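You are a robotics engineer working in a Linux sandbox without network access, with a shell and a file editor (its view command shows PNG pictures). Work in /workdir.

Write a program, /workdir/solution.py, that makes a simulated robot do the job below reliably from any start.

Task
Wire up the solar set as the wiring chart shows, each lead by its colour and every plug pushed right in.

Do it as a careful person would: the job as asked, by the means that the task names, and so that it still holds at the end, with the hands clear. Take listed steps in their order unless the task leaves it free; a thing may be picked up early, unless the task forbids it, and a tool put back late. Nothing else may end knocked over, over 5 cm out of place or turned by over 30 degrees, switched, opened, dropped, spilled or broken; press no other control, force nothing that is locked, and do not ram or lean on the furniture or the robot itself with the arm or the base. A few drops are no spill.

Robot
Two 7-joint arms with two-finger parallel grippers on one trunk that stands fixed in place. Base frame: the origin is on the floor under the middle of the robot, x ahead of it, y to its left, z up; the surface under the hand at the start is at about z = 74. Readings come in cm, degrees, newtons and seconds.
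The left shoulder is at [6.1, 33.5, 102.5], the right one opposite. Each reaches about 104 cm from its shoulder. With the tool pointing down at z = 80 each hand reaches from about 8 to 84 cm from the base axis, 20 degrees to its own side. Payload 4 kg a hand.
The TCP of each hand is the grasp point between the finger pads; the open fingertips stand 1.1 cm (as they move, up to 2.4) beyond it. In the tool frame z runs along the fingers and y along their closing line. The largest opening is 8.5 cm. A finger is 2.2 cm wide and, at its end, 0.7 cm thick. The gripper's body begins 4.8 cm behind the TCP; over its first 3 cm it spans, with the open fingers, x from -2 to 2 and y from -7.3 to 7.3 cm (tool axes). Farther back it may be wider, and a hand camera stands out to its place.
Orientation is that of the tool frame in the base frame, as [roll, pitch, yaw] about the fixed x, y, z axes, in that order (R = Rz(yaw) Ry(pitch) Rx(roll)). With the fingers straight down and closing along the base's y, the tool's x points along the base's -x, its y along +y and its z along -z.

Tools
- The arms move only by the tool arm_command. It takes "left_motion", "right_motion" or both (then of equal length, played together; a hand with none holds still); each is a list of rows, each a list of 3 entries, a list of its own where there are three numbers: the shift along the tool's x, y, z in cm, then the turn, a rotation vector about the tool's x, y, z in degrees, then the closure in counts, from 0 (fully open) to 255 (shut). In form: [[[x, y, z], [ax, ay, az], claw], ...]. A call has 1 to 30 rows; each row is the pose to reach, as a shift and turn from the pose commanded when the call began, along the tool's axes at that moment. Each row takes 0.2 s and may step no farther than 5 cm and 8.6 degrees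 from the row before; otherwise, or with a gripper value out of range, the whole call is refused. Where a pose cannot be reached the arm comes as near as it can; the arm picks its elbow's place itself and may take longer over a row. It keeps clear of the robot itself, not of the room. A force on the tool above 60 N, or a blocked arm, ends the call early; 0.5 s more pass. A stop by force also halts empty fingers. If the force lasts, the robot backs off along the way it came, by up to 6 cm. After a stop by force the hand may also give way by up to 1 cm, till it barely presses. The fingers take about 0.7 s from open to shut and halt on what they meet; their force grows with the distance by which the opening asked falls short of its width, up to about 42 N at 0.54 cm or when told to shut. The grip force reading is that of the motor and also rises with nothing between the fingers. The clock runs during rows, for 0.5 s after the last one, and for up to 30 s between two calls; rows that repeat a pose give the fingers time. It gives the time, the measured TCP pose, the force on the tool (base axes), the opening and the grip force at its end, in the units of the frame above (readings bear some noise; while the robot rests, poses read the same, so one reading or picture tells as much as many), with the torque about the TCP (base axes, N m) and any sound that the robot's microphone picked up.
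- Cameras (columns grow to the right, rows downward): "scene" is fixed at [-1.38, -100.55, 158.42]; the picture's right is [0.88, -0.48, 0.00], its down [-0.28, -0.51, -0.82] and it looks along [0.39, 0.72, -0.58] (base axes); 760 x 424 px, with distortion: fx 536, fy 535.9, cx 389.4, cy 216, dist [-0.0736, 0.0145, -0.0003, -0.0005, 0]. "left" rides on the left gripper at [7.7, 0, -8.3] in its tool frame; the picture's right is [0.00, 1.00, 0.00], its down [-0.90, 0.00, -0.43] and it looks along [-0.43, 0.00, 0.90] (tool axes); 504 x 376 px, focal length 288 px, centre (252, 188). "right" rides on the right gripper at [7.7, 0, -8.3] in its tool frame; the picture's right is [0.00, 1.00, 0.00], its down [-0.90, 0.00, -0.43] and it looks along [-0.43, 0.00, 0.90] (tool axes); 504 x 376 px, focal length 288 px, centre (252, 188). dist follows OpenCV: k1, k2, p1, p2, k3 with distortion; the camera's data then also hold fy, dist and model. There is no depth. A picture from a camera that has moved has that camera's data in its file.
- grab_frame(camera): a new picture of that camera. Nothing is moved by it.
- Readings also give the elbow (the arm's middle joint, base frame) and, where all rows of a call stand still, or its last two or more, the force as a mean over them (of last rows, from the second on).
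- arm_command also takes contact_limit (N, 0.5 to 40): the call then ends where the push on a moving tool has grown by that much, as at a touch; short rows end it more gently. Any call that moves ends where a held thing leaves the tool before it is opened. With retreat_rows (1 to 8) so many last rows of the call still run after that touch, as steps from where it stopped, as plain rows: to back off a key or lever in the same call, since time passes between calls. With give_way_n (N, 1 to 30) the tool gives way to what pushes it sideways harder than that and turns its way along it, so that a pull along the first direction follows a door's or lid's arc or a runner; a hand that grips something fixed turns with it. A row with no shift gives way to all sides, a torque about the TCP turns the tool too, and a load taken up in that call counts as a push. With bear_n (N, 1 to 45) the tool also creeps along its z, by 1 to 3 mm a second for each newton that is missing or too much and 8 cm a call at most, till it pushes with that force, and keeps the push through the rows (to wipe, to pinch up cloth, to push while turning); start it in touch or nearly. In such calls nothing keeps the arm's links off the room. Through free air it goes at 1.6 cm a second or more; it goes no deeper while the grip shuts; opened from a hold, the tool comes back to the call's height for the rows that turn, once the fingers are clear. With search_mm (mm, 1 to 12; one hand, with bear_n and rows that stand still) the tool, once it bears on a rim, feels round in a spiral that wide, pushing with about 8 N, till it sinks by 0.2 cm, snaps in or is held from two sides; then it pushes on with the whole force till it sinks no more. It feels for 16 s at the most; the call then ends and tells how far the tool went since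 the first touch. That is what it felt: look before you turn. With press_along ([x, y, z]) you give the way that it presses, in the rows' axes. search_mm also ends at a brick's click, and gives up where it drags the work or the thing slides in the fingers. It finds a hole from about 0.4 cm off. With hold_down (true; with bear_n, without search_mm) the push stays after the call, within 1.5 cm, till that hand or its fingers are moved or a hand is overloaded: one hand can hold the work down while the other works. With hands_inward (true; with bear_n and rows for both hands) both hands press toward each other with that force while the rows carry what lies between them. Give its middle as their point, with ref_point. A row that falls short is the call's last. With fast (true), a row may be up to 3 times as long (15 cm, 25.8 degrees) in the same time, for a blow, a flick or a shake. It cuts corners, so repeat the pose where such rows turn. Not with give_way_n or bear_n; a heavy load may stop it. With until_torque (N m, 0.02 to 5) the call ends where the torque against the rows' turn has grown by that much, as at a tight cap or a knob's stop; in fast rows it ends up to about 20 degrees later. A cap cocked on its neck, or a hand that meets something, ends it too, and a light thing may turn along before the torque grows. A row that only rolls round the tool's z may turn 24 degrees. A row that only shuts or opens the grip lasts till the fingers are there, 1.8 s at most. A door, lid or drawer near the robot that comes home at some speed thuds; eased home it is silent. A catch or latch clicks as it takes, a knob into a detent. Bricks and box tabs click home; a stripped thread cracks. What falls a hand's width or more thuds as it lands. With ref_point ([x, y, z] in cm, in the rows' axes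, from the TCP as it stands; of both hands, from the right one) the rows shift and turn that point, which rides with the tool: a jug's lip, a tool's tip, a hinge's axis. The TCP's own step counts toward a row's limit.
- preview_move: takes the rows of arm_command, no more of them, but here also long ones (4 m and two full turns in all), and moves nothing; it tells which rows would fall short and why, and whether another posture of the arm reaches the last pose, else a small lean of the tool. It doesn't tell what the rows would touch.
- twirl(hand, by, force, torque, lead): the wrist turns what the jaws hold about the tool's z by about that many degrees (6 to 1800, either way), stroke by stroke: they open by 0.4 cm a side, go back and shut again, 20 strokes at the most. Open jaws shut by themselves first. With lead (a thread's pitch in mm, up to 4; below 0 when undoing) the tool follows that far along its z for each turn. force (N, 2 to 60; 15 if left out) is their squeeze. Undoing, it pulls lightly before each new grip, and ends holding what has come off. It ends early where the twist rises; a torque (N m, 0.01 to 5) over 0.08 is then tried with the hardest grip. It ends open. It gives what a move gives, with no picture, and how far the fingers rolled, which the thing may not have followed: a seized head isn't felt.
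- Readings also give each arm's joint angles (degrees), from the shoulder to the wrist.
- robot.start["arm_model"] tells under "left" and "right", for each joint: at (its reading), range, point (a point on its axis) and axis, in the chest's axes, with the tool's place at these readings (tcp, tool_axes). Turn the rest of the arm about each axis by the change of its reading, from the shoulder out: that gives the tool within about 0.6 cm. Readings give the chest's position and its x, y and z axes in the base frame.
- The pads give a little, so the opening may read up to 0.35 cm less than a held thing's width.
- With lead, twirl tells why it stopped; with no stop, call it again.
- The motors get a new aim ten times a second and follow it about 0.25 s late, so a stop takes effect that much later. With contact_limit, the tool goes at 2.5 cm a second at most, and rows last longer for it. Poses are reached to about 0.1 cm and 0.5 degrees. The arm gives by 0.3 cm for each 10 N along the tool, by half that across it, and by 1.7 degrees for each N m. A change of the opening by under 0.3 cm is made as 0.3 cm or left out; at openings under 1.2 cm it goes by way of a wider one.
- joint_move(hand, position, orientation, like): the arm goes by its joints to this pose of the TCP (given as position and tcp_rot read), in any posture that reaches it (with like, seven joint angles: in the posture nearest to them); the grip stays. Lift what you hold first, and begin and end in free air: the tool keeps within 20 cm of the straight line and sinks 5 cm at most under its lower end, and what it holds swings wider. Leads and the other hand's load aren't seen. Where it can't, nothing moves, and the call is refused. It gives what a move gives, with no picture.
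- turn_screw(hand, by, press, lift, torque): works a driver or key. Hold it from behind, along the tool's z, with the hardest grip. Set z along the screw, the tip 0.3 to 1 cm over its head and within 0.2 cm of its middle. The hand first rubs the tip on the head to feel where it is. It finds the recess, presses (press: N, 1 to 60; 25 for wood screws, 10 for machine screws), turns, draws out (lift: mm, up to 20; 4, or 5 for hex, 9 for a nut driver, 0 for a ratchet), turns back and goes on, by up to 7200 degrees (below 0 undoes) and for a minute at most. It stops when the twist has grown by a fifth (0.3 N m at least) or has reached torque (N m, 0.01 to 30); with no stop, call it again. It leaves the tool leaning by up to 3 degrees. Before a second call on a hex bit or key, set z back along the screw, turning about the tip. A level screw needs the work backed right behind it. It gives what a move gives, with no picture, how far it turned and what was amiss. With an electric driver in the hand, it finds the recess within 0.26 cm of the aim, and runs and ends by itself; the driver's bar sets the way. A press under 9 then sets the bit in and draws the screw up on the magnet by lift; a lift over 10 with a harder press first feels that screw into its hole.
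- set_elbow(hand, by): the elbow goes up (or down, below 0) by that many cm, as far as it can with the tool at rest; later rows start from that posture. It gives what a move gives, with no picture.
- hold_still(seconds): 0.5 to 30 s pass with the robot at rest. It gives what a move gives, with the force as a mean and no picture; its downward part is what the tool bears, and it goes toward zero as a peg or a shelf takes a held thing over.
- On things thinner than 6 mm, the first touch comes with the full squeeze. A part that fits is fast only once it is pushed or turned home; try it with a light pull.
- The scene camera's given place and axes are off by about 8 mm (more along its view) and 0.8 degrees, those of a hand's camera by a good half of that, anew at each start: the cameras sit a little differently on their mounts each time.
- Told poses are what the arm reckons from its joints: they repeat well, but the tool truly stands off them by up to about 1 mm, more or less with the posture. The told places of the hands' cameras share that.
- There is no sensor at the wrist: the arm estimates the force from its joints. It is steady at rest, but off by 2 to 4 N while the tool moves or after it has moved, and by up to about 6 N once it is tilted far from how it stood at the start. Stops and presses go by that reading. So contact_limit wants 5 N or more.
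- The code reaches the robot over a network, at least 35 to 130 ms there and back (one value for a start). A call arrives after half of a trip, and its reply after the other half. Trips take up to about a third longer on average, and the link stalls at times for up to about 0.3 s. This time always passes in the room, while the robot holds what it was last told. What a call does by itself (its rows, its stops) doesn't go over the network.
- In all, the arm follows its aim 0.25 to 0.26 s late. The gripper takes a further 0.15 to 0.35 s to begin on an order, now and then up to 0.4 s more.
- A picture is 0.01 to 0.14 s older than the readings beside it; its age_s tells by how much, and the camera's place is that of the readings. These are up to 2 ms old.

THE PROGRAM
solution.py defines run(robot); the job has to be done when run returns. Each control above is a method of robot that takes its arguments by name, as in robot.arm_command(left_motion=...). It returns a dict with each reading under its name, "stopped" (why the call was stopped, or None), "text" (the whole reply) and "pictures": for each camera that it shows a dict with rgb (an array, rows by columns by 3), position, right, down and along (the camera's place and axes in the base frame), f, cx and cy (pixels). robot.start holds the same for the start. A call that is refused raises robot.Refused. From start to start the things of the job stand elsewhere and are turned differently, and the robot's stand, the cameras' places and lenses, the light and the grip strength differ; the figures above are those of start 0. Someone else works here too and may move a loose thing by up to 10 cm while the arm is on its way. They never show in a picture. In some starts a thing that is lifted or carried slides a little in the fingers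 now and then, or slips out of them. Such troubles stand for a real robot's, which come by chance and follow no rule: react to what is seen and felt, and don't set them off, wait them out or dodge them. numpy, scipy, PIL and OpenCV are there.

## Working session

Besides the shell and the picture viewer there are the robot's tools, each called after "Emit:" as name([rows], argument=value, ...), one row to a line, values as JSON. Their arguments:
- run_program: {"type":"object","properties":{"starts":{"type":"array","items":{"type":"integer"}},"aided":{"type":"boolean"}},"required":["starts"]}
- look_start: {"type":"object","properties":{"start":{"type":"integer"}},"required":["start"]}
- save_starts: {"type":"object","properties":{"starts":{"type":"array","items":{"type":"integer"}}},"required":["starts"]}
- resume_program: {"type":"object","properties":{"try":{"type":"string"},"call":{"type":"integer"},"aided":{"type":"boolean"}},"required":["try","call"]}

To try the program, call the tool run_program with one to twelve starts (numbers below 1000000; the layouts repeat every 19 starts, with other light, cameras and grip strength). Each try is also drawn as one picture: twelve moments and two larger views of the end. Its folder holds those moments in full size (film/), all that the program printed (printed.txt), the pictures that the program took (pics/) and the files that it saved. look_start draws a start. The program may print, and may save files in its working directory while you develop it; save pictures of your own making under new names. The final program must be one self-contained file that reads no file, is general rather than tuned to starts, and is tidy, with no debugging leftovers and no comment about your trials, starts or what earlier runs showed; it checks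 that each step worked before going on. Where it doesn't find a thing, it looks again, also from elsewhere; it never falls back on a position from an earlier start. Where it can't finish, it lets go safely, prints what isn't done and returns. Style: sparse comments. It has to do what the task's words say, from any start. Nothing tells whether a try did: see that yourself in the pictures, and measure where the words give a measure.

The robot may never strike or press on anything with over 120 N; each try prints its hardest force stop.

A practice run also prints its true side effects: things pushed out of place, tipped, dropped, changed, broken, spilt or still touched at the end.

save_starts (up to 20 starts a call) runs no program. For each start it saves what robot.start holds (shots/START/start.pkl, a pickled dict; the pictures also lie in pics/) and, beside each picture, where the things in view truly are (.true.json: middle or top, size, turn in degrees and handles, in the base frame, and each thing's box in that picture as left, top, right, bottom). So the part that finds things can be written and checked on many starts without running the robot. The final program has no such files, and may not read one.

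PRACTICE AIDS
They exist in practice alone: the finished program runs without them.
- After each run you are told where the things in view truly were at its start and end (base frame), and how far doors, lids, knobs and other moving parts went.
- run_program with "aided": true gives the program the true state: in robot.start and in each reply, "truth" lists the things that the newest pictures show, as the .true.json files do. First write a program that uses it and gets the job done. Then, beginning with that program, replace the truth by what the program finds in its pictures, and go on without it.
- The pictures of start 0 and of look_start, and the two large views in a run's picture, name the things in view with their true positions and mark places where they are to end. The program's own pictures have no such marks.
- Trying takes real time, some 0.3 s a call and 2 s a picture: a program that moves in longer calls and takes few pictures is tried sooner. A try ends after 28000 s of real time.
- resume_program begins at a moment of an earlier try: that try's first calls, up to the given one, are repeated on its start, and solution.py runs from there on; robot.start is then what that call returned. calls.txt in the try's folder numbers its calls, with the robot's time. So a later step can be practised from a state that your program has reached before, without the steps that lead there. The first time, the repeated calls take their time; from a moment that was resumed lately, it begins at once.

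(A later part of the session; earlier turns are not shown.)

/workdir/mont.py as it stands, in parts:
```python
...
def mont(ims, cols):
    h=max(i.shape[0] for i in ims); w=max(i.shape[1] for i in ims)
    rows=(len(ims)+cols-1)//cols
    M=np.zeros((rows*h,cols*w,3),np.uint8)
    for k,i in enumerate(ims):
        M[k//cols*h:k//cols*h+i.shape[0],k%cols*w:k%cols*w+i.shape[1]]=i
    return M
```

View /workdir/view/a.png

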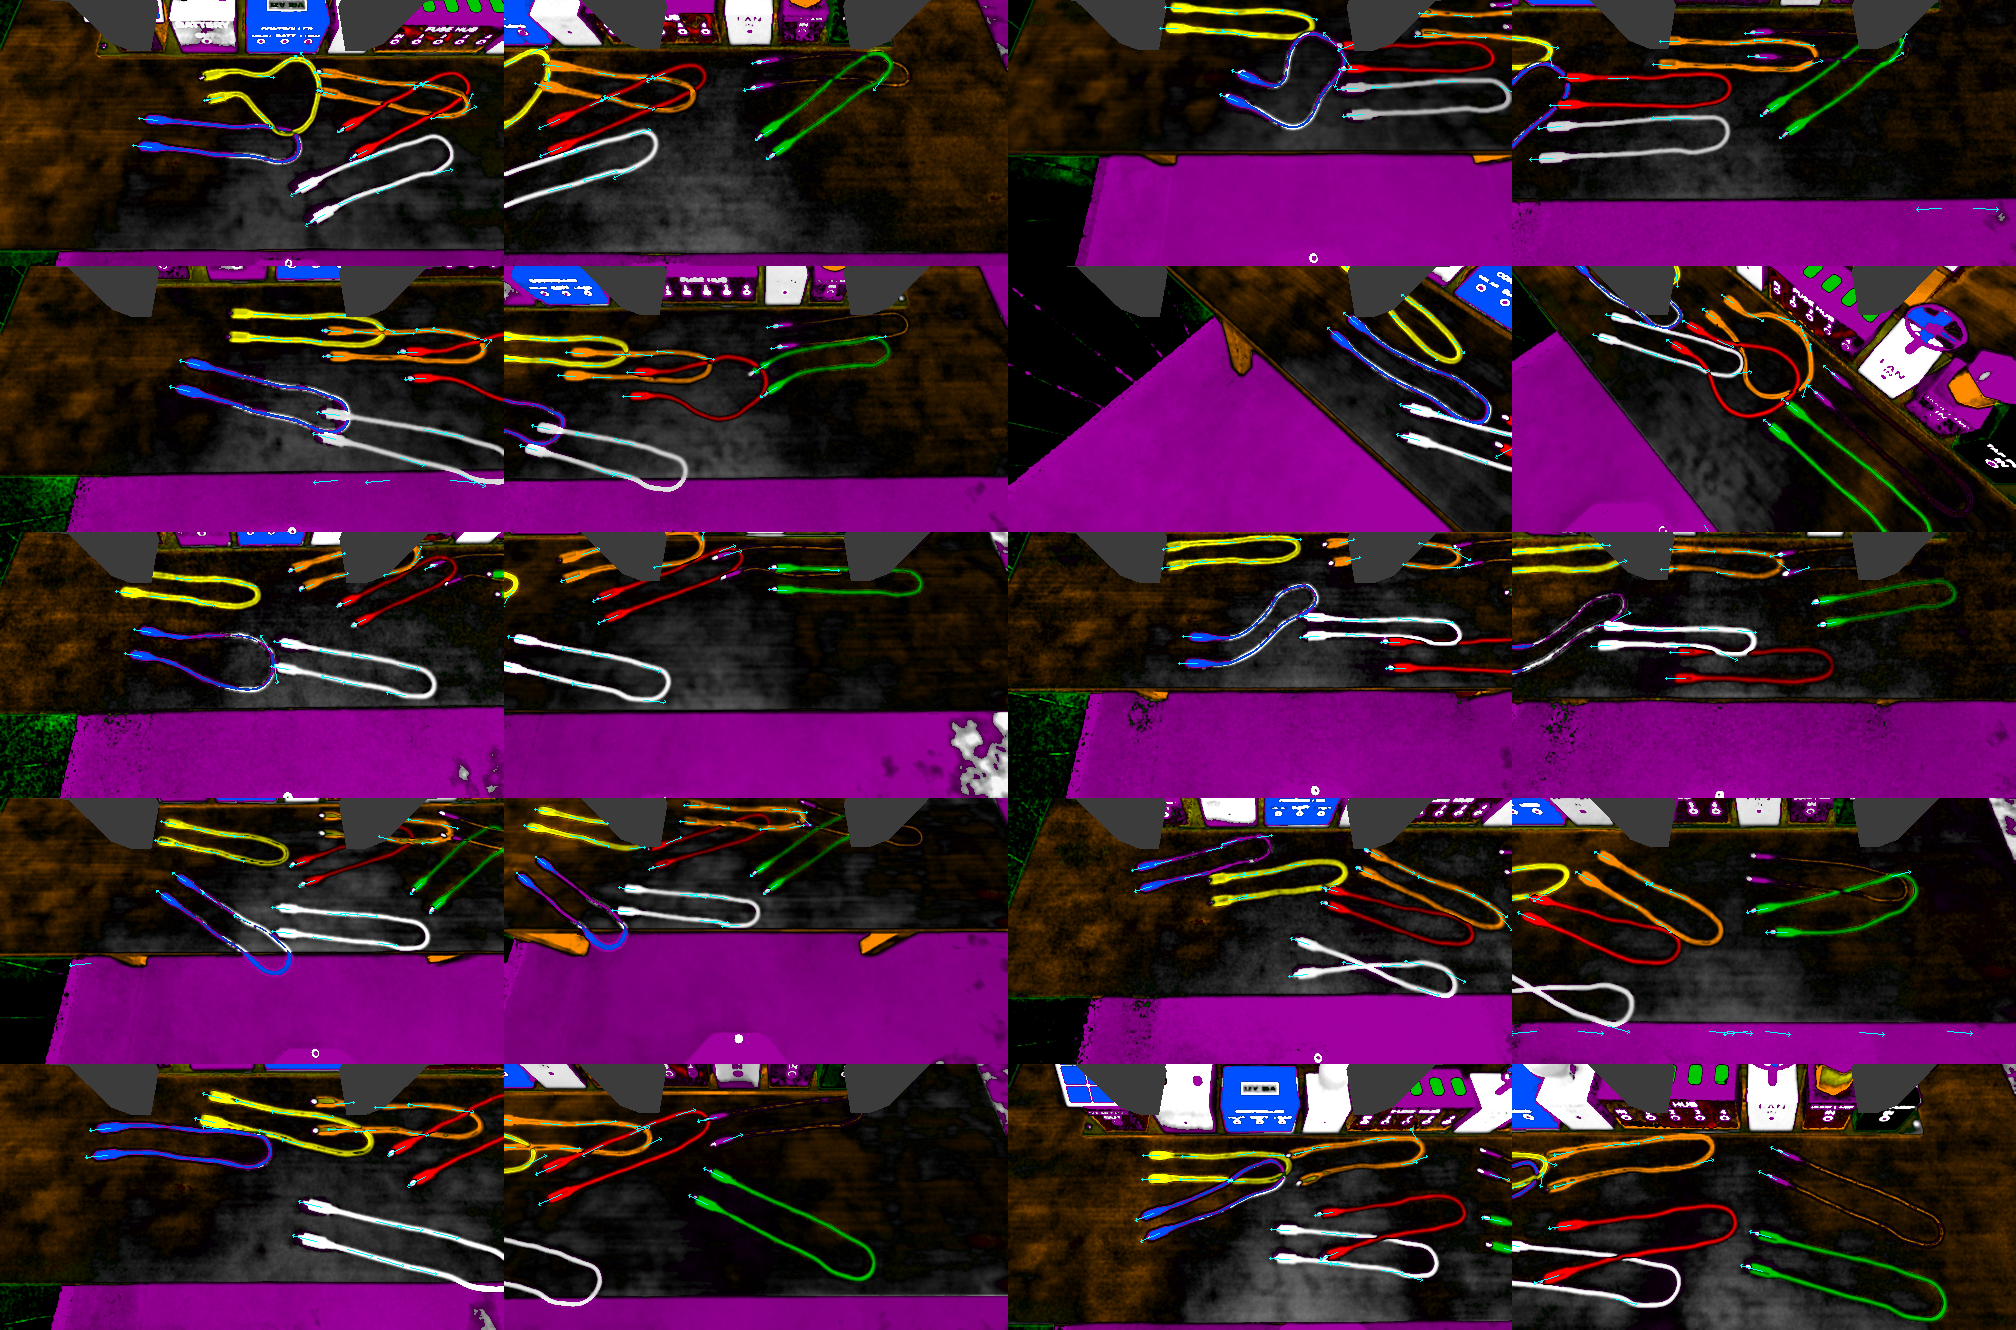

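```bash
cd /workdir && ls && cat src/a_head.py && cat src/b_vision.py
```

```text
ba0.py
ba1.py
base.py
base2.py
cal0.pkl
coarse.pkl
dev_shim.py
geo.py
mont.py
pics
runs
shots
solution.py
src
start0
t_board.py
t_col.py
t_paint.py
t_room.py
view
"""Wires up the solar set as its chart shows.

Lengths are in cm, angles in degrees. The work is planned in the board's frame: its origin is on
the table under the leftmost socket, x points into the boxes, y to the left and z up.
A place is (x, y, z, yaw, pitch, roll); the hand's place is that of its shut fingertips, with x
pointing away from its camera and z up the fingers.
"""
import itertools

import cv2
import numpy as np
from scipy import ndimage, optimize, spatial
from scipy.spatial.transform import Rotation

CHART = {
    'yellow': ('solar panel out', 'controller solar'),
    'red': ('battery out', 'controller batt'),
    'black': ('controller load', 'fuse hub in'),
    'white': ('fuse hub 2', 'bed lamp in'),
    'blue': ('fuse hub 4', 'fan in'),
    'orange': ('fuse hub 1', 'door lamp in'),
    'green': ('fuse hub 3', 'tap pump in'),
}
SOCKETS = {name: np.array([0.0, -along, 5.0]) for name, along in {
    'solar panel out': 0.0, 'battery out': 11.5, 'controller solar': 20.2, 'controller batt': 24.0,
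    'controller load': 27.8, 'bed lamp in': 35.0, 'fuse hub in': 41.8, 'fuse hub 1': 45.3,
    'fuse hub 2': 48.8, 'fuse hub 3': 52.3, 'fuse hub 4': 55.8, 'fan in': 62.5,
    'door lamp in': 70.5, 'tap pump in': 78.5}.items()}
ROW = np.array(list(SOCKETS.values()))
TABLE_HEIGHT = 74.0
TABLE = (-29.5, -1.0, -100.0, 26.0)     # its free part: x from, x to, y from, y to

# The parts of a plug, as (x, radius) at both ends, from the middle of its body.
BODY = ((-1.3, 0.6), (1.3, 0.6))
TAIL = ((-2.35, 0.28), (-1.3, 0.4))
PIN = ((1.3, 0.28), (2.25, 0.28))

# Chroma (log red/green, log blue/green) of the leads, relative to that of the table.
CHROMA = {'yellow': (-0.14, -0.45), 'red': (0.75, 0.22), 'blue': (-0.55, 0.75),
          'orange': (0.2, -0.3), 'green': (-0.65, -0.18), 'white': (-0.22, 0.3),
          'black': (-0.22, 0.3)}
COLOURS = list(CHROMA)

TCP = np.array([[-1, 0, 0, 0], [0, 1, 0, 0], [0, 0, -1, 2.38], [0, 0, 0, 1]])
GRIP_TILT = 12.0
GAP = 2.2
SHUT = 0.0


class Trouble(Exception):
    pass


def frame(place):
    x, y, z, yaw, pitch, roll = np.r_[place, np.zeros(6 - len(place))]
    pose = np.eye(4)
    pose[:3, :3] = Rotation.from_euler('ZXY', [yaw, roll, -pitch], degrees=True).as_matrix()
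    pose[:3, 3] = x, y, z
    return pose


def place_of(pose, near_yaw=0.0):
    yaw, roll, dip = Rotation.from_matrix(pose[:3, :3]).as_euler('ZXY', degrees=True)
    return np.r_[pose[:3, 3], near_yaw + wrap(yaw - near_yaw), -dip, roll]


def wrap(angle):
    return (angle + 180) % 360 - 180


def apply(pose, points):
    return np.asarray(points, float) @ pose[:3, :3].T + pose[:3, 3]


def shifted(place, x=0.0, y=0.0, z=0.0, yaw=0.0):
    return np.asarray(place, float) + [x, y, z, yaw, 0, 0]


def heading(yaw):
    return np.array([np.cos(np.radians(yaw)), np.sin(np.radians(yaw))])


def on_table(points, margin=0.0):
    x, y = points[..., 0], points[..., 1]
    return (x > TABLE[0] + margin) & (x < TABLE[1]) & (y > TABLE[2] + margin) & (y < TABLE[3] - margin)


# ---------------------------------------------------------------- pictures

class View:
    """A picture from a hand's camera; its arm knows where the camera truly sits."""

    def __init__(self, arm, picture):
        self.arm, self.rgb, self.told_f = arm, picture['rgb'], picture['f']
        self.centre = np.array([picture['cx'], picture['cy']]) - 0.5
        self.told = np.eye(4)
        axes = np.array([picture['right'], picture['down'], picture['along']]).T
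        self.told[:3, :3] = Rotation.from_matrix(axes).as_matrix()
        self.told[:3, 3] = picture['position']
        self.opening = arm.opening
        self.painted = None
        self.update()

    def update(self):
        to_board = np.linalg.inv(self.arm.board)
        self.pose = to_board @ self.told @ frame(self.arm.camera_error[:6])
        self.inverse = np.linalg.inv(self.pose)
        self.hand = to_board @ self.told @ np.linalg.inv(self.arm.mount)
        self.f = self.told_f * (1 + self.arm.camera_error[6] / 100)

    def project(self, points):
        q = apply(self.inverse, points)
        return q[..., :2] / np.maximum(q[..., 2:], 0.5) * self.f + self.centre

    def on_level(self, pixels, z):
        rays = np.insert((pixels - self.centre) / self.f, 2, 1, axis=-1) @ self.pose[:3, :3].T
        return self.pose[:3, 3] + rays * (z - self.pose[2, 3]) / np.minimum(rays[..., 2:], -1e-3)

    def sample(self, image, points):
        uv = self.project(points).astype(np.float32)
        return cv2.remap(image, uv[..., 0], uv[..., 1], cv2.INTER_LINEAR)

    def scale(self, point):
        return self.f / apply(self.inverse, point)[2]

    def unhidden(self):
        """1 where the fingers don't hide the picture."""
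        mask = np.ones(self.rgb.shape[:2], np.uint8)
        w = self.opening / 2
        pad = [(1.2, w - 0.03, -0.1), (1.2, w + 0.8, -0.1), (1.2, w + 1.4, 0.5),
               (1.3, w + 1.7, 3.9), (1.2, w - 0.03, 3.9)]
        link = [(1.6, w - 0.03, 3.4), (1.6, w + 3.7, 3.8), (2.1, 7.3, 9.0), (2.1, 0.4, 9.0)]
        for part, side in itertools.product((pad, link), (1, -1)):
            corners = [(x * face, y * side, z) for x, y, z in part for face in (1, -1)]
            outline = cv2.convexHull((self.project(apply(self.hand, corners)) * 8).astype(np.int32))
            cv2.fillConvexPoly(mask, outline, 0, shift=3)
        return mask.astype(np.float32)

    def paint(self):
        """How much each pixel looks like each lead, from 0 (table) to about 1."""
        if self.painted is None:
            self.free = self.unhidden()
            pixels = np.stack(np.mgrid[:self.rgb.shape[0], :self.rgb.shape[1]][::-1], axis=-1)
            self.table = on_table(self.on_level(pixels, 0.3)) & (self.free > 0)
            logs = np.log(cv2.GaussianBlur(self.rgb.astype(np.float32), (0, 0), 0.7) + 10)
            chroma, light = logs[..., [0, 2]] - logs[..., 1:2], logs.mean(axis=2)
            if self.table.sum() > 15000:
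                self.arm.wood = np.median(chroma[self.table], axis=0), np.median(light[self.table])
            chroma, light = chroma - self.arm.wood[0], light - self.arm.wood[1]
            self.painted = {}
            for colour, (a, b) in CHROMA.items():
                amount = (chroma[..., 0] * a + chroma[..., 1] * b) / (a * a + b * b)
                aside = np.abs(chroma[..., 0] * b - chroma[..., 1] * a) / (a * a + b * b)
                amount *= np.clip(2.0 - aside / np.maximum(0.27 * amount, 0.17), 0, 1)
                if colour in ('white', 'black'):
                    amount *= np.clip((1.95 - amount) / 0.4, 0, 1)
                    amount *= np.clip(0.5 + (light if colour == 'white' else -light) / 0.25, 0, 1)
                if colour == 'blue':
                    amount *= np.clip((amount - 0.42) / 0.16, 0, 1)
                self.painted[colour] = (np.clip(amount, 0, 2.5) * self.free).astype(np.float32)
        return self.painted

    def others(self, colour):
        paint = self.paint()
        strongest = np.max([paint[c] for c in COLOURS if c != colour], axis=0)
        return ((strongest > 0.55) & (strongest > paint[colour])).astype(np.float32)


# ---------------------------------------------------------------- the board

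def dark_spots(view):
    """Places at the sockets' height where a dark spot has a light ring round it."""
    grey = cv2.GaussianBlur(view.rgb.min(axis=2).astype(np.float32), (0, 0), 0.7)
    v, u = np.nonzero((grey == ndimage.minimum_filter(grey, 3))
                      & (ndimage.maximum_filter(grey, 9) > grey + 30))
    points = view.on_level(np.c_[u, v], ROW[0, 2])
    depth = apply(view.inverse, points)[:, 2]
    radii = np.linspace(0.2, 0.65, 6)[:, None, None] * view.f / depth
    angles = np.radians(np.arange(0, 360, 30))[:, None]
    ring = ndimage.map_coordinates(grey, [v + radii * np.sin(angles), u + radii * np.cos(angles)], order=1)
    rise = ring.max(axis=0) - grey[v, u]
    return points[(depth < 75) & (rise.min(axis=0) > np.maximum(22, 0.4 * rise.max(axis=0))), :2]


def match_row(spots):
    """Where the row of sockets fits the spots best, and about how many of them agree."""
    best = 0.0, None
    if len(spots):
        tree = spatial.cKDTree(spots)
        for yaw in range(-90, 91):
            row = apply(frame([0, 0, 0, yaw]), ROW)[:, :2]
            origins = (spots[:, None] - row[1::2]).reshape(-1, 2)
            misses = tree.query(origins[:, None] + row, distance_upper_bound=3)[0]
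            votes = np.exp(-(misses / 1.2) ** 2).sum(axis=1)
            if votes.max() > best[0]:
                best = votes.max(), np.r_[origins[votes.argmax()], 0, yaw]
    return best


def find_ring(view, socket, reach):
    """The middle of an empty socket on the boxes' front plane, or None."""
    cell, radius = 0.04, 14
    uv = view.project(socket)
    if (uv < 12).any() or (uv > 2 * view.centre - 12).any() or not 6 < view.scale(socket) < 40:
        return None
    span = np.arange(-round(reach / cell) - radius, round(reach / cell) + radius + 1) * cell
    z, y = np.meshgrid(span, span, indexing='ij')
    patch = view.sample(view.rgb, socket + np.stack([0 * y, y, z], axis=-1)).mean(axis=2, dtype=np.float32)
    r = np.hypot(*np.mgrid[-radius:radius + 1, -radius:radius + 1])
    ring = cv2.GaussianBlur(np.clip(r - 0.3 / cell + 0.5, 0, 1).astype(np.float32), (0, 0), 1.5)
    fit = cv2.matchTemplate(patch, ring, cv2.TM_CCOEFF_NORMED, mask=(r < radius - 0.5).astype(np.float32))
    fit = np.nan_to_num(fit, posinf=0, neginf=0)
    i, j = np.unravel_index(fit.argmax(), fit.shape)
    if fit[i, j] < 0.88 or not 0 < min(i, j) <= max(i, j) < len(fit) - 1:
        return None
    if np.ptp(patch[i:i + 2 * radius + 1, j:j + 2 * radius + 1][r < radius - 2]) < 25:
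        return None
    dz, dy = ((a - c) / (2 * (a - 2 * b + c)) for a, b, c in (fit[i - 1:i + 2, j], fit[i, j - 1:j + 2]))
    return socket + [0, span[j + radius] + dy * cell, span[i + radius] + dz * cell]


def adjust(arm, views, reach):
    """Fits the board's place and the camera's error to the sockets seen; gives the misses in px."""
    seen = []
    for view in views:
        rings = [(socket, find_ring(view, socket, reach)) for socket in ROW]
        rings = np.array([pair for pair in rings if pair[1] is not None])
        if len(rings) >= 2:
            seen.append((view, rings[:, 0], view.project(rings[:, 1])))

    def misses(state):
        arm.board, arm.camera_error = frame(state[:4]), state[4:]
        for view in views:
            view.update()
        return np.concatenate([(view.project(sockets) - pixels).ravel() for view, sockets, pixels in seen]
                              + [state[4:] / [1.5, 1.5, 2.5, 1.5, 1.5, 1.5, 0.6],
                                 [(state[2] - TABLE_HEIGHT) / 1.5]])

    start = np.r_[place_of(arm.board)[:4], arm.camera_error]
    fit = optimize.least_squares(misses, start, loss='cauchy', f_scale=reach, diff_step=None)
    return len(seen), np.abs(misses(fit.x)[:-8])


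# ---------------------------------------------------------------- plugs

def outline_distance(view, pose, part, pixels):
    """Distance in px of pixels from the outline of a part of a plug, below 0 inside it."""
    turn = np.radians(np.arange(0, 360, 15))
    rims = [np.c_[np.full(24, x), r * np.cos(turn), r * np.sin(turn)] for x, r in part]
    points = view.project(apply(pose, np.concatenate(rims)))
    axis = points[24:].mean(axis=0) - points[:24].mean(axis=0)
    flanks = np.radians([84, 87, 93, 96, 264, 267, 273, 276])
    angles = np.arctan2(axis[1], axis[0]) + np.r_[turn, flanks]
    normals = np.array([np.cos(angles), np.sin(angles)])
    return (pixels @ normals - (points @ normals).max(axis=0)).max(axis=1)


class Patch:
    """The pixels round a plug in one view, to compare its outline with."""

    def __init__(self, view, colour, pose, margin):
        self.view = view
        scale = view.scale(pose[:3, 3])
        middle, size = view.project(pose[:3, 3]), (3.0 + margin) * scale
        low = np.maximum(middle - size, 0).astype(int)
        high = np.minimum(middle + size, 2 * view.centre).astype(int)
        pixels = np.mgrid[low[0]:max(low[0], high[0]), low[1]:max(low[1], high[1])].reshape(2, -1).T
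        body, tail, pin = (outline_distance(view, pose, part, pixels) for part in (BODY, TAIL, PIN))
        cord = outline_distance(view, pose, ((-3.8, 0.9), (-2.75, 0.6)), pixels)
        at = pixels[:, 1], pixels[:, 0]
        paint = view.paint()[colour][at]
        keep = (np.minimum(body, tail) < margin * scale) & (cord > 0) & (view.free[at] > 0)
        keep &= view.others(colour)[at] == 0
        if colour in ('white', 'black'):
            keep &= (pin > 0.1 * scale) | (body < 0)
        core = keep & (body < -0.15 * scale)
        self.seen = core.sum() / max(1, (body < -0.15 * scale).sum())
        full = np.clip(np.percentile(paint[core], 40), 0.6, 2.0) if core.sum() > 5 else 1.0
        self.pixels, self.paint = pixels[keep].astype(float), np.minimum(paint[keep] / full, 1)

    def drawn(self, pose, grow=0.0):
        distance = np.minimum(*(outline_distance(self.view, pose, part, self.pixels) for part in (BODY, TAIL)))
        return 0.5 - 0.5 * np.tanh((distance - grow) / 1.6)

    def overlap(self, pose):
        drawn = self.drawn(pose)
        return np.minimum(drawn, self.paint).sum() / max(1.0, np.maximum(drawn, self.paint).sum())


def fit_plug(views, colour, pose, sigma, margins=(0.7, 0.35)):
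    """Fits a plug's outline to the views. Sigma: how far each of x, y, z, yaw, pitch may differ."""
    sigma = np.array(sigma, float)
    free, change = sigma > 0, np.zeros(5)

    def moved(values):
        change[free] = values[:free.sum()]
        return pose @ frame(change)

    def misses(values, patches):
        now = moved(values)
        return np.concatenate([p.drawn(now, grow) - p.paint for p, grow in zip(patches, values[free.sum():])]
                              + [values[:free.sum()] / sigma[free], values[free.sum():] / 0.7])

    values = np.zeros(free.sum() + len(views))
    steps = np.r_[np.array([0.1, 0.1, 0.1, 3, 3])[free], np.ones(len(views))]
    for margin in margins:
        patches = [Patch(view, colour, moved(values), margin) for view in views]
        values = optimize.least_squares(lambda v: misses((v - 100) * steps, patches), values / steps + 100,
                                        diff_step=5e-4, max_nfev=15, ftol=1e-3).x
        values = (values - 100) * steps
    return moved(values), min(p.overlap(moved(values)) * (p.seen > 0.3) for p in patches)


CELL = 0.15


def top_down(view, image, z, box=TABLE):
    x, y = np.meshgrid(np.arange(box[0], box[1], CELL), np.arange(box[2], box[3], CELL), indexing='ij')
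    points = np.stack([x, y, np.full_like(x, z)], axis=-1)
    return view.sample(image, points), points


def find_plugs(view, colour):
    """The plugs of one colour that lie on the table in this view, best first."""
    paint, points = top_down(view, np.minimum(view.paint()[colour], 1) * view.table, 0.6)
    thick = cv2.GaussianBlur(paint, (0, 0), 0.45 / CELL)
    peaks = np.argwhere((thick > 0.45) & (thick == ndimage.maximum_filter(thick, 13)))
    body = np.mgrid[-1.1:1.2:0.22, -0.35:0.4:0.35].reshape(2, -1).T
    flanks = np.array([(x, y) for x in np.arange(-1.2, 2.1, 0.4) for y in (-1.05, 1.05)] + [(2.7, 0), (3.1, 0)] * 3)
    tail = np.array([(x, 0) for x in np.arange(-2.9, -1.5, 0.2)])
    trials = np.array(list(itertools.product(np.arange(-0.9, 1, 0.3), (-0.15, 0, 0.15), range(0, 360, 8))))
    along = heading(trials[:, 2]).T
    across = along @ [[0, 1], [-1, 0]]
    plugs = []
    for peak in sorted(peaks, key=lambda p: -thick[tuple(p)])[:8]:
        def mean_at(shape):
            xy = ((shape[:, :1] + trials[:, 0])[..., None] * along + (shape[:, 1:] + trials[:, 1])[..., None] * across)
            return ndimage.map_coordinates(paint, np.moveaxis(peak + xy / CELL, -1, 0), order=1).mean(axis=0)

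        score = mean_at(body) - 1.2 * mean_at(flanks) + 0.4 * mean_at(tail)
        k = score.argmax()
        xy = points[tuple(peak)][:2] + trials[k, 0] * along[k] + trials[k, 1] * across[k]
        if score[k] > 0.55 and all(np.linalg.norm(xy - p[:2, 3]) > 1.1 for p, _ in plugs):
            pose, overlap = fit_plug([view], colour, frame([*xy, 0.6, trials[k, 2]]), [1, 1, 0, 20, 0], (0.6,))
            if overlap > 0.58 and all(np.linalg.norm(pose[:2, 3] - p[:2, 3]) > 1.1 for p, _ in plugs):
                plugs.append((pose, overlap))
    return sorted(plugs, key=lambda plug: -plug[1])
```

```bash
cd /workdir && cat src/c_arm.py && cat dev_shim.py && cat t_paint.py && cat mont.py && cat geo.py
```

```text
# ---------------------------------------------------------------- the arms

def hull_points():
    """Points on the hand's surface, in its own frame, with the fingers nearly shut."""
    chains = [[(1.1, 1.8, 0), (1.1, 2.3, 0.6), (1.3, 2.5, 3.6), (1.5, 4.5, 4.3), (2, 6.9, 9.3), (2, 6.9, 10)],
              [(2.8, 2.8, 12.5), (2.8, 2.8, 34)], [(3.9, 0, 12.5), (3.9, 0, 34)], [(0, 4.2, 10.5), (0, 4.2, 34)]]
    points = [np.linspace(a, b, 5) * (x, y, 1) for chain in chains for a, b in zip(chain, chain[1:])
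              for x in (1, -1) for y in (1, -1)]
    fittings = [(5.4, 1.5, 10.9), (5.4, 1.5, 14.4), (-9.1, 1.5, 10.7), (-10.2, 1.5, 12.9), (-6.6, 1.5, 11.7),
                (-9.2, 4.7, 16.3), (-9.2, 4.7, 19)]
    return np.concatenate(points + [np.array(fittings) * (1, y, 1) for y in (1, -1)])


HULL = hull_points()


def is_clear(place, seated=(), margin=0.4):
    """Whether the hand keeps off the board, what stands on it and the plugs in the given sockets."""
    x, y, z = apply(frame(place), HULL).T
    x = x + margin
    top = np.select([x > 13, x > 7, x > 2.2, x > 0, x > -0.7], [99, 22, 19.5, 11, 1.1], -9)
    if ((z < top + margin) & (((y < 9.5) & (y > -87)) | (x > 13))).any():
        return False
    return not any(((x > -4.2) & (np.abs(y - SOCKETS[name][1]) < 1.2) & (np.abs(z - 5) < 1.3)).any() for name in seated)


def between(path, step, turn):
    """Places along a path, without its first one, at most a step or a turn apart."""
    places = []
    for a, b in zip(path, path[1:]):
        count = max(np.linalg.norm(b[:3] - a[:3]) / step, np.linalg.norm(b[3:] - a[3:]) / turn, 1)
        places += list(np.linspace(a, b, int(np.ceil(count)) + 1)[1:])
    return places


class Arm:
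    """One arm with its camera, and its own reckoning of where the board stands."""

    def __init__(self, cell, side):
        self.cell, self.robot, self.side = cell, cell.robot, side
        self.sign = 1 if side == 'left' else -1
        self.model = self.robot.start['arm_model'][side]
        self.board = frame([0, 0, TABLE_HEIGHT])
        self.camera_error, self.mount = np.zeros(7), np.eye(4)
        self.calibrated, self.wood = None, None
        self.claw = self.opening
        self.aim = self.measured()
        self.mount = np.linalg.inv(self.measured()) @ View(self, self.robot.start['pictures'][side]).told
        self.yaw = place_of(self.aim)[3]
        self.shoulder = np.array(self.robot.start['chest position']) + self.model['point'][1]

    def reading(self, name):
        return np.array(self.cell.reply[f'{self.side}_{name}'], float)

    @property
    def opening(self):
        return float(self.reading('opening'))

    def measured(self):
        """The hand's pose in the base frame."""
        pose = frame(self.reading('position'))
        pose[:3, :3] = Rotation.from_euler('xyz', self.reading('tcp_rot'), degrees=True).as_matrix()
        return pose @ np.linalg.inv(TCP)

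    def in_board(self, pose):
        """The place of a pose in the base frame; its yaw counts the wrist's whole turns."""
        return place_of(np.linalg.inv(self.board) @ pose, self.yaw - place_of(self.board)[3])

    @property
    def place(self):
        return self.in_board(self.aim)

    @property
    def actual(self):
        return self.in_board(self.measured())

    def force(self):
        return self.board[:3, :3].T @ self.reading('contact_force')

    def rows(self, places):
        start = np.linalg.inv(self.aim @ TCP)
        claw = int(np.clip(round((8.55 - self.claw) * 29.8), 0, 255)) if self.claw else 255
        steps = [start @ self.board @ frame(place) @ TCP for place in places]
        return [[step[:3, 3].tolist(), Rotation.from_matrix(step[:3, :3]).as_rotvec(degrees=True).tolist(), claw]
                for step in steps]

    def send(self, places, **options):
        """One call; False if it was stopped."""
        reply = self.robot.arm_command(**{f'{self.side}_motion': self.rows(places)}, **options)
        self.cell.reply = reply
        self.aim = self.board @ frame(places[-1])
        self.yaw = places[-1][3] + place_of(self.board)[3]
        if reply['stopped']:
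            self.resume()
        return not reply['stopped']

    def resume(self):
        """Takes the measured pose as the one commanded."""
        self.aim = self.measured()
        wrist = float(self.reading('joint angles')[6])
        self.yaw = place_of(self.aim, self.azimuth(self.aim) + self.sign * (180 - wrist))[3]

    def move(self, *path, step=4.0, rest=1):
        """Goes through the places in free air; False if the hand didn't get there."""
        places = between([self.place, *path], step, 8.0)
        before = places[-2] if len(places) > 1 else self.place
        places[-1:] = [before + share * (places[-1] - before) for share in (0.6, 0.9) + (1,) * (1 + rest)]
        for part in np.array_split(np.array(places), -(-len(places) // 30)):
            if not self.send(part):
                return False
        miss = self.actual - self.place
        if np.linalg.norm(miss[:3]) > 0.8 or np.abs(miss[3:]).max() > 3:
            self.resume()
            return False
        return True

    def settle(self, place, step=2.0):
        """Like move, but to within a fraction of a millimetre."""
        arrived = self.move(place, step=step, rest=2)
        miss = self.actual - place
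        if arrived and (np.abs(miss[:3]).max() > 0.07 or np.abs(miss[3:]).max() > 0.6):
            self.resume()
            arrived = self.move(place, rest=1)
        return arrived

    def grip(self, opening):
        self.claw = opening
        self.send([self.place])
        return self.opening

    def look(self):
        return View(self, self.robot.grab_frame(camera=self.side)['pictures'][self.side])

    def wrist(self, pose):
        return apply(pose, [0, 0, 33.3]) - self.shoulder

    def azimuth(self, pose):
        x, y, _ = self.wrist(pose)
        return np.degrees(np.arctan2(y, x))

    def strain(self, place):
        """Roughly how hard a place is on the arm: 0 is easy, inf is out of its reach."""
        pose = self.board @ frame(place)
        stretch = np.linalg.norm(self.wrist(pose))
        twist = abs(self.sign * (place[3] + place_of(self.board)[3] - self.azimuth(pose)) - 180)
        if not 27 < stretch < 72.3 or twist > 175 + min(40, 4 * (73 - stretch)):
            return np.inf
        return max(0, stretch - 68) * 10 + max(0, twist - 170) * 4

    def can_follow(self, path):
        """Whether the arm, from where it stands, keeps to the whole path."""
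        places = between([self.place, *path], 40, 80)
        try:
            return 'fall short' not in self.robot.preview_move(**{f'{self.side}_motion': self.rows(places)})['text']
        except self.robot.Refused:
            return False

    def aimed(self, target, distance, yaw, tilt):
        """The hand's place from which its camera sees a point just under the fingertips."""
        turned = frame([0, 0, 0, yaw, tilt])
        camera = target - apply(turned, distance * np.array([0.235, 0, -0.972]))
        return np.r_[camera - apply(turned, self.mount[:3, 3]), yaw, tilt, 0]

    def route(self, goal, start=None):
        """A path for the empty hand: up, across and down."""
        start = self.place if start is None else start
        for level in (10, 14, 18, 23, 28):
            over = [np.r_[p[:2], max(p[2], level), p[3:]] for p in (start, goal)]
            if all(is_clear(p, margin=1.5) for p in between(over, 3, 10)):
                break
        return [p for p, end in zip(over, (start, goal)) if p[2] > end[2] + 0.1] + [goal]

    def go(self, options):
        """Takes the empty hand to the easiest of the (cost, place) options; whole turns are free."""
        ranked = [(cost + self.strain(p) + 0.1 * abs(p[3] - self.place[3]), p) for cost, place in options
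                  for p in (shifted(place, yaw=turn) for turn in (-360, 0, 360))]
        ranked = sorted((option for option in ranked if option[0] < np.inf), key=lambda option: option[0])
        for _, place in ranked[:6]:
            if self.can_follow(self.route(place)) and self.move(*self.route(place)):
                return True
        return False

    def park(self):
        return self.go([(0, place_of(np.linalg.inv(self.board) @ frame([30, 42 * self.sign, 108, 45 * self.sign])))])

    def calibrate(self):
        """Looks at the sockets from several sides to learn the camera's error and the board's place."""
        shoulder = apply(np.linalg.inv(self.board), self.shoulder)
        middle = np.clip(shoulder[1] - 12 * self.sign, -58, -20)
        views, wanted = [], 7
        for side, distance, yaw, tilt, roll in ((0, 34, 0, 12, 0), (-14, 26, 0, 35, 0), (-10, 27, -38, 40, 0),
                                                (0, 25, 0, 52, 0), (14, 26, 0, 35, 0), (10, 27, 38, 40, 0),
                                                (-8, 30, 35, 25, 0), (8, 30, -20, 25, 0), (0, 30, 20, 40, 0),
                                                (-20, 30, -20, 40, 0), (20, 30, 20, 40, 0)):
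            place = self.aimed(np.array([0, middle + side * self.sign, 5]), distance, yaw * self.sign, tilt)
            if len(views) < wanted and self.go([(0, place)]):
                self.move(self.place, rest=0)
                views.append(self.look())
        self.calibrated = False
        if len(views) >= 4:
            for reach in (1.3, 0.8, 0.4):
                used, misses = adjust(self, views, reach)
            self.calibrated = used >= 4 and len(misses) >= 36 and np.percentile(misses, 85) < 1.0
        return self.calibrated




# ---- development only
import pickle as _pickle, time as _time, traceback as _tb
class _Rec:
    def __init__(s, robot):
        s.r=robot; s.Refused=robot.Refused; s.start=robot.start; s.log=[('start',{},s.pack(robot.start))]; s.t0=_time.time()
    def pack(s, reply):
        o=dict(reply)
        o['pictures']={c:dict(p,rgb=cv2.imencode('.png',p['rgb'])[1]) for c,p in reply.get('pictures',{}).items()}
        return o
    def __getattr__(s, name):
        def call(**kw):
            try: reply=getattr(s.r,name)(**kw)
            except s.Refused as e:
                s.log.append((name,kw,{'refused':str(e)})); print('REFUSED',name,e); raise
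            s.log.append((name,kw,s.pack(reply)))
            if reply.get('stopped'): print('   [%d] STOPPED'%(len(s.log)-1),reply['stopped'][:110])
            return reply
        return call
_REC=[None]
def dbg(*a):
    np.set_printoptions(precision=2,suppress=True,linewidth=200)
    r=_REC[0]
    print('  [%d]'%(len(r.log)-1 if r else 0),*[round(float(x),2) if isinstance(x,(float,np.floating)) else x for x in a])
_run=run
def run(robot):
    rec=_REC[0]=_Rec(robot)
    try: _run(rec)
    except Exception: print(_tb.format_exc())
    finally:
        _pickle.dump(rec.log,open('log.pkl','wb')); print('wall %.0f s, cpu %.0f s'%(_time.time()-rec.t0,_time.process_time()))
import pickle,sys,time,json
exec(open('src/a_head.py').read()+open('src/b_vision.py').read()+open('src/c_arm.py').read())
from mont import mont
BGR={'yellow':(0,255,255),'red':(0,0,255),'blue':(255,80,0),'orange':(0,140,255),'green':(0,200,0),'white':(255,255,255),'black':(160,0,160)}
def labels(v):
    P=v.paint(); S=np.array([P[c] for c in COLOURS]); k=S.argmax(0); m=np.minimum(S.max(0),1)
    im=(np.array([BGR[c] for c in COLOURS])[k]*m[...,None]).astype(np.uint8); im[v.free==0]=(60,60,60)
    return im
class O: pass
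if __name__=='__main__':
    co=pickle.load(open('coarse.pkl','rb')); ims=[]
    for k in range(19):
        s=pickle.load(open(f'shots/{k}/start.pkl','rb')); (_,yaw,org),_=co[k]
        cell=O(); cell.robot=O(); cell.robot.start=s; cell.reply=s
        for c in ['left','right']:
            a=Arm(cell,c); a.board=frame([*org,74,yaw]); v=View(a,s['pictures'][c]); a.wood=(np.array([.23,-.3]),4.8)
            im=labels(v); t=time.time(); out=[]
            tr=[(x['name'],apply(np.linalg.inv(a.board),x['centre'])) for x in json.load(open(f'shots/{k}/pics/000_{c}.true.json'))['things'] if 'plug' in x['name']]
            for col in COLOURS:
                for p,o in find_plugs(v,col):
                    q=v.project(apply(p,[[0,0,0],[3,0,0]])).astype(int); cv2.arrowedLine(im,tuple(q[0]),tuple(q[1]),(255,255,0),1)
                    out.append('%s%.2f%s'%(col[:3],o,'' if abs(place_of(p)[3]-90)<50 else '!!!'))
            print(k,c,' '.join(out),round(time.time()-t,1))
            ims.append(im[::-1,::-1][110:])
    cv2.imwrite('view/a.png',mont(ims[:20],4)); cv2.imwrite('view/b.png',mont(ims[20:],4))
import cv2, numpy as np, sys
def mont(ims, cols):
    h=max(i.shape[0] for i in ims); w=max(i.shape[1] for i in ims)
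    rows=(len(ims)+cols-1)//cols
    M=np.zeros((rows*h,cols*w,3),np.uint8)
    for k,i in enumerate(ims):
        M[k//cols*h:k//cols*h+i.shape[0],k%cols*w:k%cols*w+i.shape[1]]=i
    return M
import pickle, numpy as np, cv2
from scipy.spatial.transform import Rotation as Rot
from mont import mont
cal,S=pickle.load(open('cal0.pkl','rb'))
def C(p): return np.array([p['right'],p['down'],p['along']]).T
def proj(pic,X,cal):
    q=(X-pic['position'])@C(pic)
    q=(q-cal[:3])@Rot.from_rotvec(cal[3:6],degrees=True).as_matrix()
    return q[...,:2]/q[...,2:]*pic['f']*(1+cal[6]/100)+[251.5,187.5]
def ortho(pic,c,O,U,V,ua,va,res,grid=1):
    a,b=np.meshgrid(np.arange(ua[0],ua[1],res),np.arange(va[0],va[1],res))
    P=np.array(O)+a[...,None]*np.array(U)+b[...,None]*np.array(V); uv=proj(pic,P,c).astype(np.float32)
    im=cv2.remap(pic['rgb'],uv[...,0],uv[...,1],cv2.INTER_CUBIC)[:,:,::-1].copy()
    for u in np.arange(np.ceil(ua[0]/grid)*grid,ua[1],grid):
        x=int(round((u-ua[0])/res)); im[::4,x:x+1]=(255,0,255); cv2.putText(im,'%g'%u,(x+2,12),0,.4,(0,255,255),1)
    for v in np.arange(np.ceil(va[0]/grid)*grid,va[1],grid):
        y=int(round((v-va[0])/res)); im[y:y+1,::4]=(255,0,255); cv2.putText(im,'%g'%v,(2,y-2),0,.4,(0,255,255),1)
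    return im
def cam(pic,c):
    return pic['position']+C(pic)@c[:3], C(pic)@Rot.from_rotvec(c[3:6],degrees=True).as_matrix()
def tri(obs):
    A=np.zeros((3,3));b=np.zeros(3)
    for l,u,v in obs:
        o,R=cam(l[2],cal[l[0]]); d=R@[(503-u-251.5)/287,(375-v-187.5)/287,1]; d/=np.linalg.norm(d); M=np.eye(3)-np.outer(d,d); A+=M; b+=M@o
    return np.linalg.solve(A,b).round(1)
if __name__=='__main__':
    L2=pickle.load(open('runs/002_start0/log.pkl','rb'))
    L3=pickle.load(open('runs/003_start0/log.pkl','rb'))
    a=ortho(L2[6][2],cal['left'],[0,0,74.6],[0,1,0],[1,0,0],(23,32),(44,52),0.015)
    b=ortho(L2[4][2],cal['left'],[0,0,74.6],[0,1,0],[1,0,0],(14,23),(51,60),0.015)
    P=[l for l in L3 if l[0]!='other']; O=[l for l in L3 if l[0]=='other']
    p,R=O[0][1]; c=ortho(P[22][2],cal['right'],p,R[:,0],R[:,2],(-9,13),(-24,4),0.045,2)
    p,R=O[3][1]; d=ortho(P[25][2],cal['right'],p,R[:,1],R[:,2],(-8,8),(-14,4),0.03,1)
    cv2.imwrite('view/a.png',mont([a,b,c,d],2))
    print('bulb top',tri([(P[6],741-504,463-376),(P[4],326,463-376),(P[16],653-504,899-752)]))
    print('fan centre',tri([(P[14],289,871-752),(P[16],911-504,904-752),(P[11],1135-1008,531-376),(P[20],1681-1512,894-752)]))
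    print('lantern tip',tri([(P[11],1206-1008,522-376),(P[12],1731-1512,461-376),(P[20],1759-1512,878-752)]))
    print('panel ll',tri([(P[0],139,211),(P[1],611-504,169),(P[2],1182-1008,140)]),'lr',tri([(P[0],247,211),(P[1],750-504,169),(P[2],1258-1008,157),(P[9],1211-1008,945-752)]),'ur',tri([(P[0],248,95),(P[1],750-504,34),(P[2],1306-1008,37),(P[9],1208-1008,806-752)]))
    print('battery top l',tri([(P[0],255,197),(P[1],761-504,154),(P[2],1262-1008,149)]))
    print('board corner',tri([(P[0],128,282),(P[1],599-504,263),(P[2],1172-1008,200),(P[9],1122-1008,984-752)]))
    print('chart lower left',tri([(P[0],322,162),(P[1],868-504,132),(P[9],1303-1008,846-752)]))
```

View /workdir/start0/pics/000_scene.png

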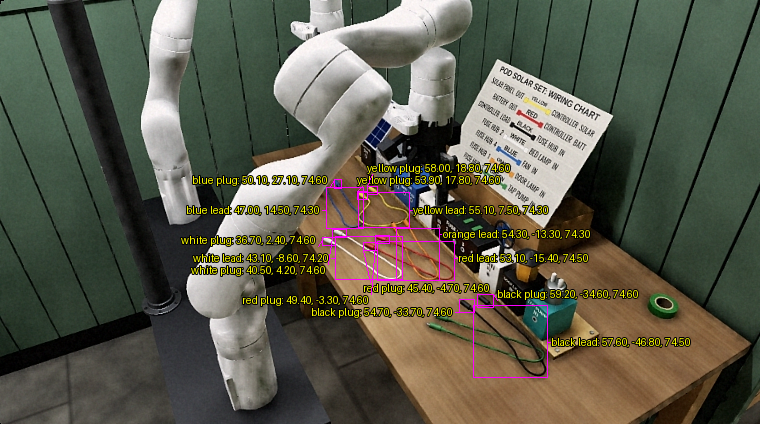

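```bash
cd /workdir && python3 -c "
import pickle,cv2,numpy as np
from mont import mont
for r in ['002','003','004','005','006','007']:
    L=pickle.load(open(f'runs/{r}_start0/log.pkl','rb')); print(r,len(L),[ (l[0][0], np.round(l[1][0],0).tolist()) for l in L][:30])
L=pickle.load(open('runs/002_start0/log.pkl','rb'))
cv2.imwrite('view/a.png',mont([l[2]['rgb'][::-1,::-1,::-1] for l in L[:12]],4))
"; ls runs; ls runs/004_start0; cat runs/004_start0/calls.txt | head -40
```

```text
002_start0
003_start0
004_start0
005_start0
006_start0
007_start0
calls.txt
film
film.png
log.pkl
pics
printed.txt
solution.py
1 2.9 s arm_command
2 6.0 s arm_command
3 7.1 s arm_command
4 9.7 s arm_command
5 10.7 s hold_still
6 12.2 s arm_command
7 13.8 s arm_command
8 13.8 s grab_frame
9 15.4 s arm_command
10 16.2 s arm_command
11 16.2 s grab_frame
12 17.6 s arm_command
13 17.7 s grab_frame
14 17.7 s grab_frame
15 19.5 s arm_command
16 19.6 s grab_frame
17 19.6 s grab_frame
18 22.8 s arm_command
19 22.9 s grab_frame
20 23.0 s grab_frame
21 24.5 s arm_command
22 25.3 s arm_command
23 25.4 s grab_frame
24 25.4 s grab_frame
25 26.8 s arm_command
26 27.9 s arm_command
27 29.1 s arm_command
28 30.3 s arm_command
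29 30.3 s grab_frame
30 31.6 s arm_command
31 32.7 s arm_command
32 33.9 s arm_command
33 34.0 s grab_frame
34 35.1 s arm_command
35 36.3 s arm_command
36 37.5 s arm_command
37 37.5 s grab_frame
38 37.6 s grab_frame
39 39.2 s arm_command
40 40.3 s arm_commandTraceback (most recent call last):
  File "<string>", line 5, in <module>
    L=pickle.load(open(f'runs/{r}_start0/log.pkl','rb')); print(r,len(L),[ (l[0][0], np.round(l[1][0],0).tolist()) for l in L][:30])
                                                                                              ~~~~^^^
TypeError: 'NoneType' object is not subscriptable
```

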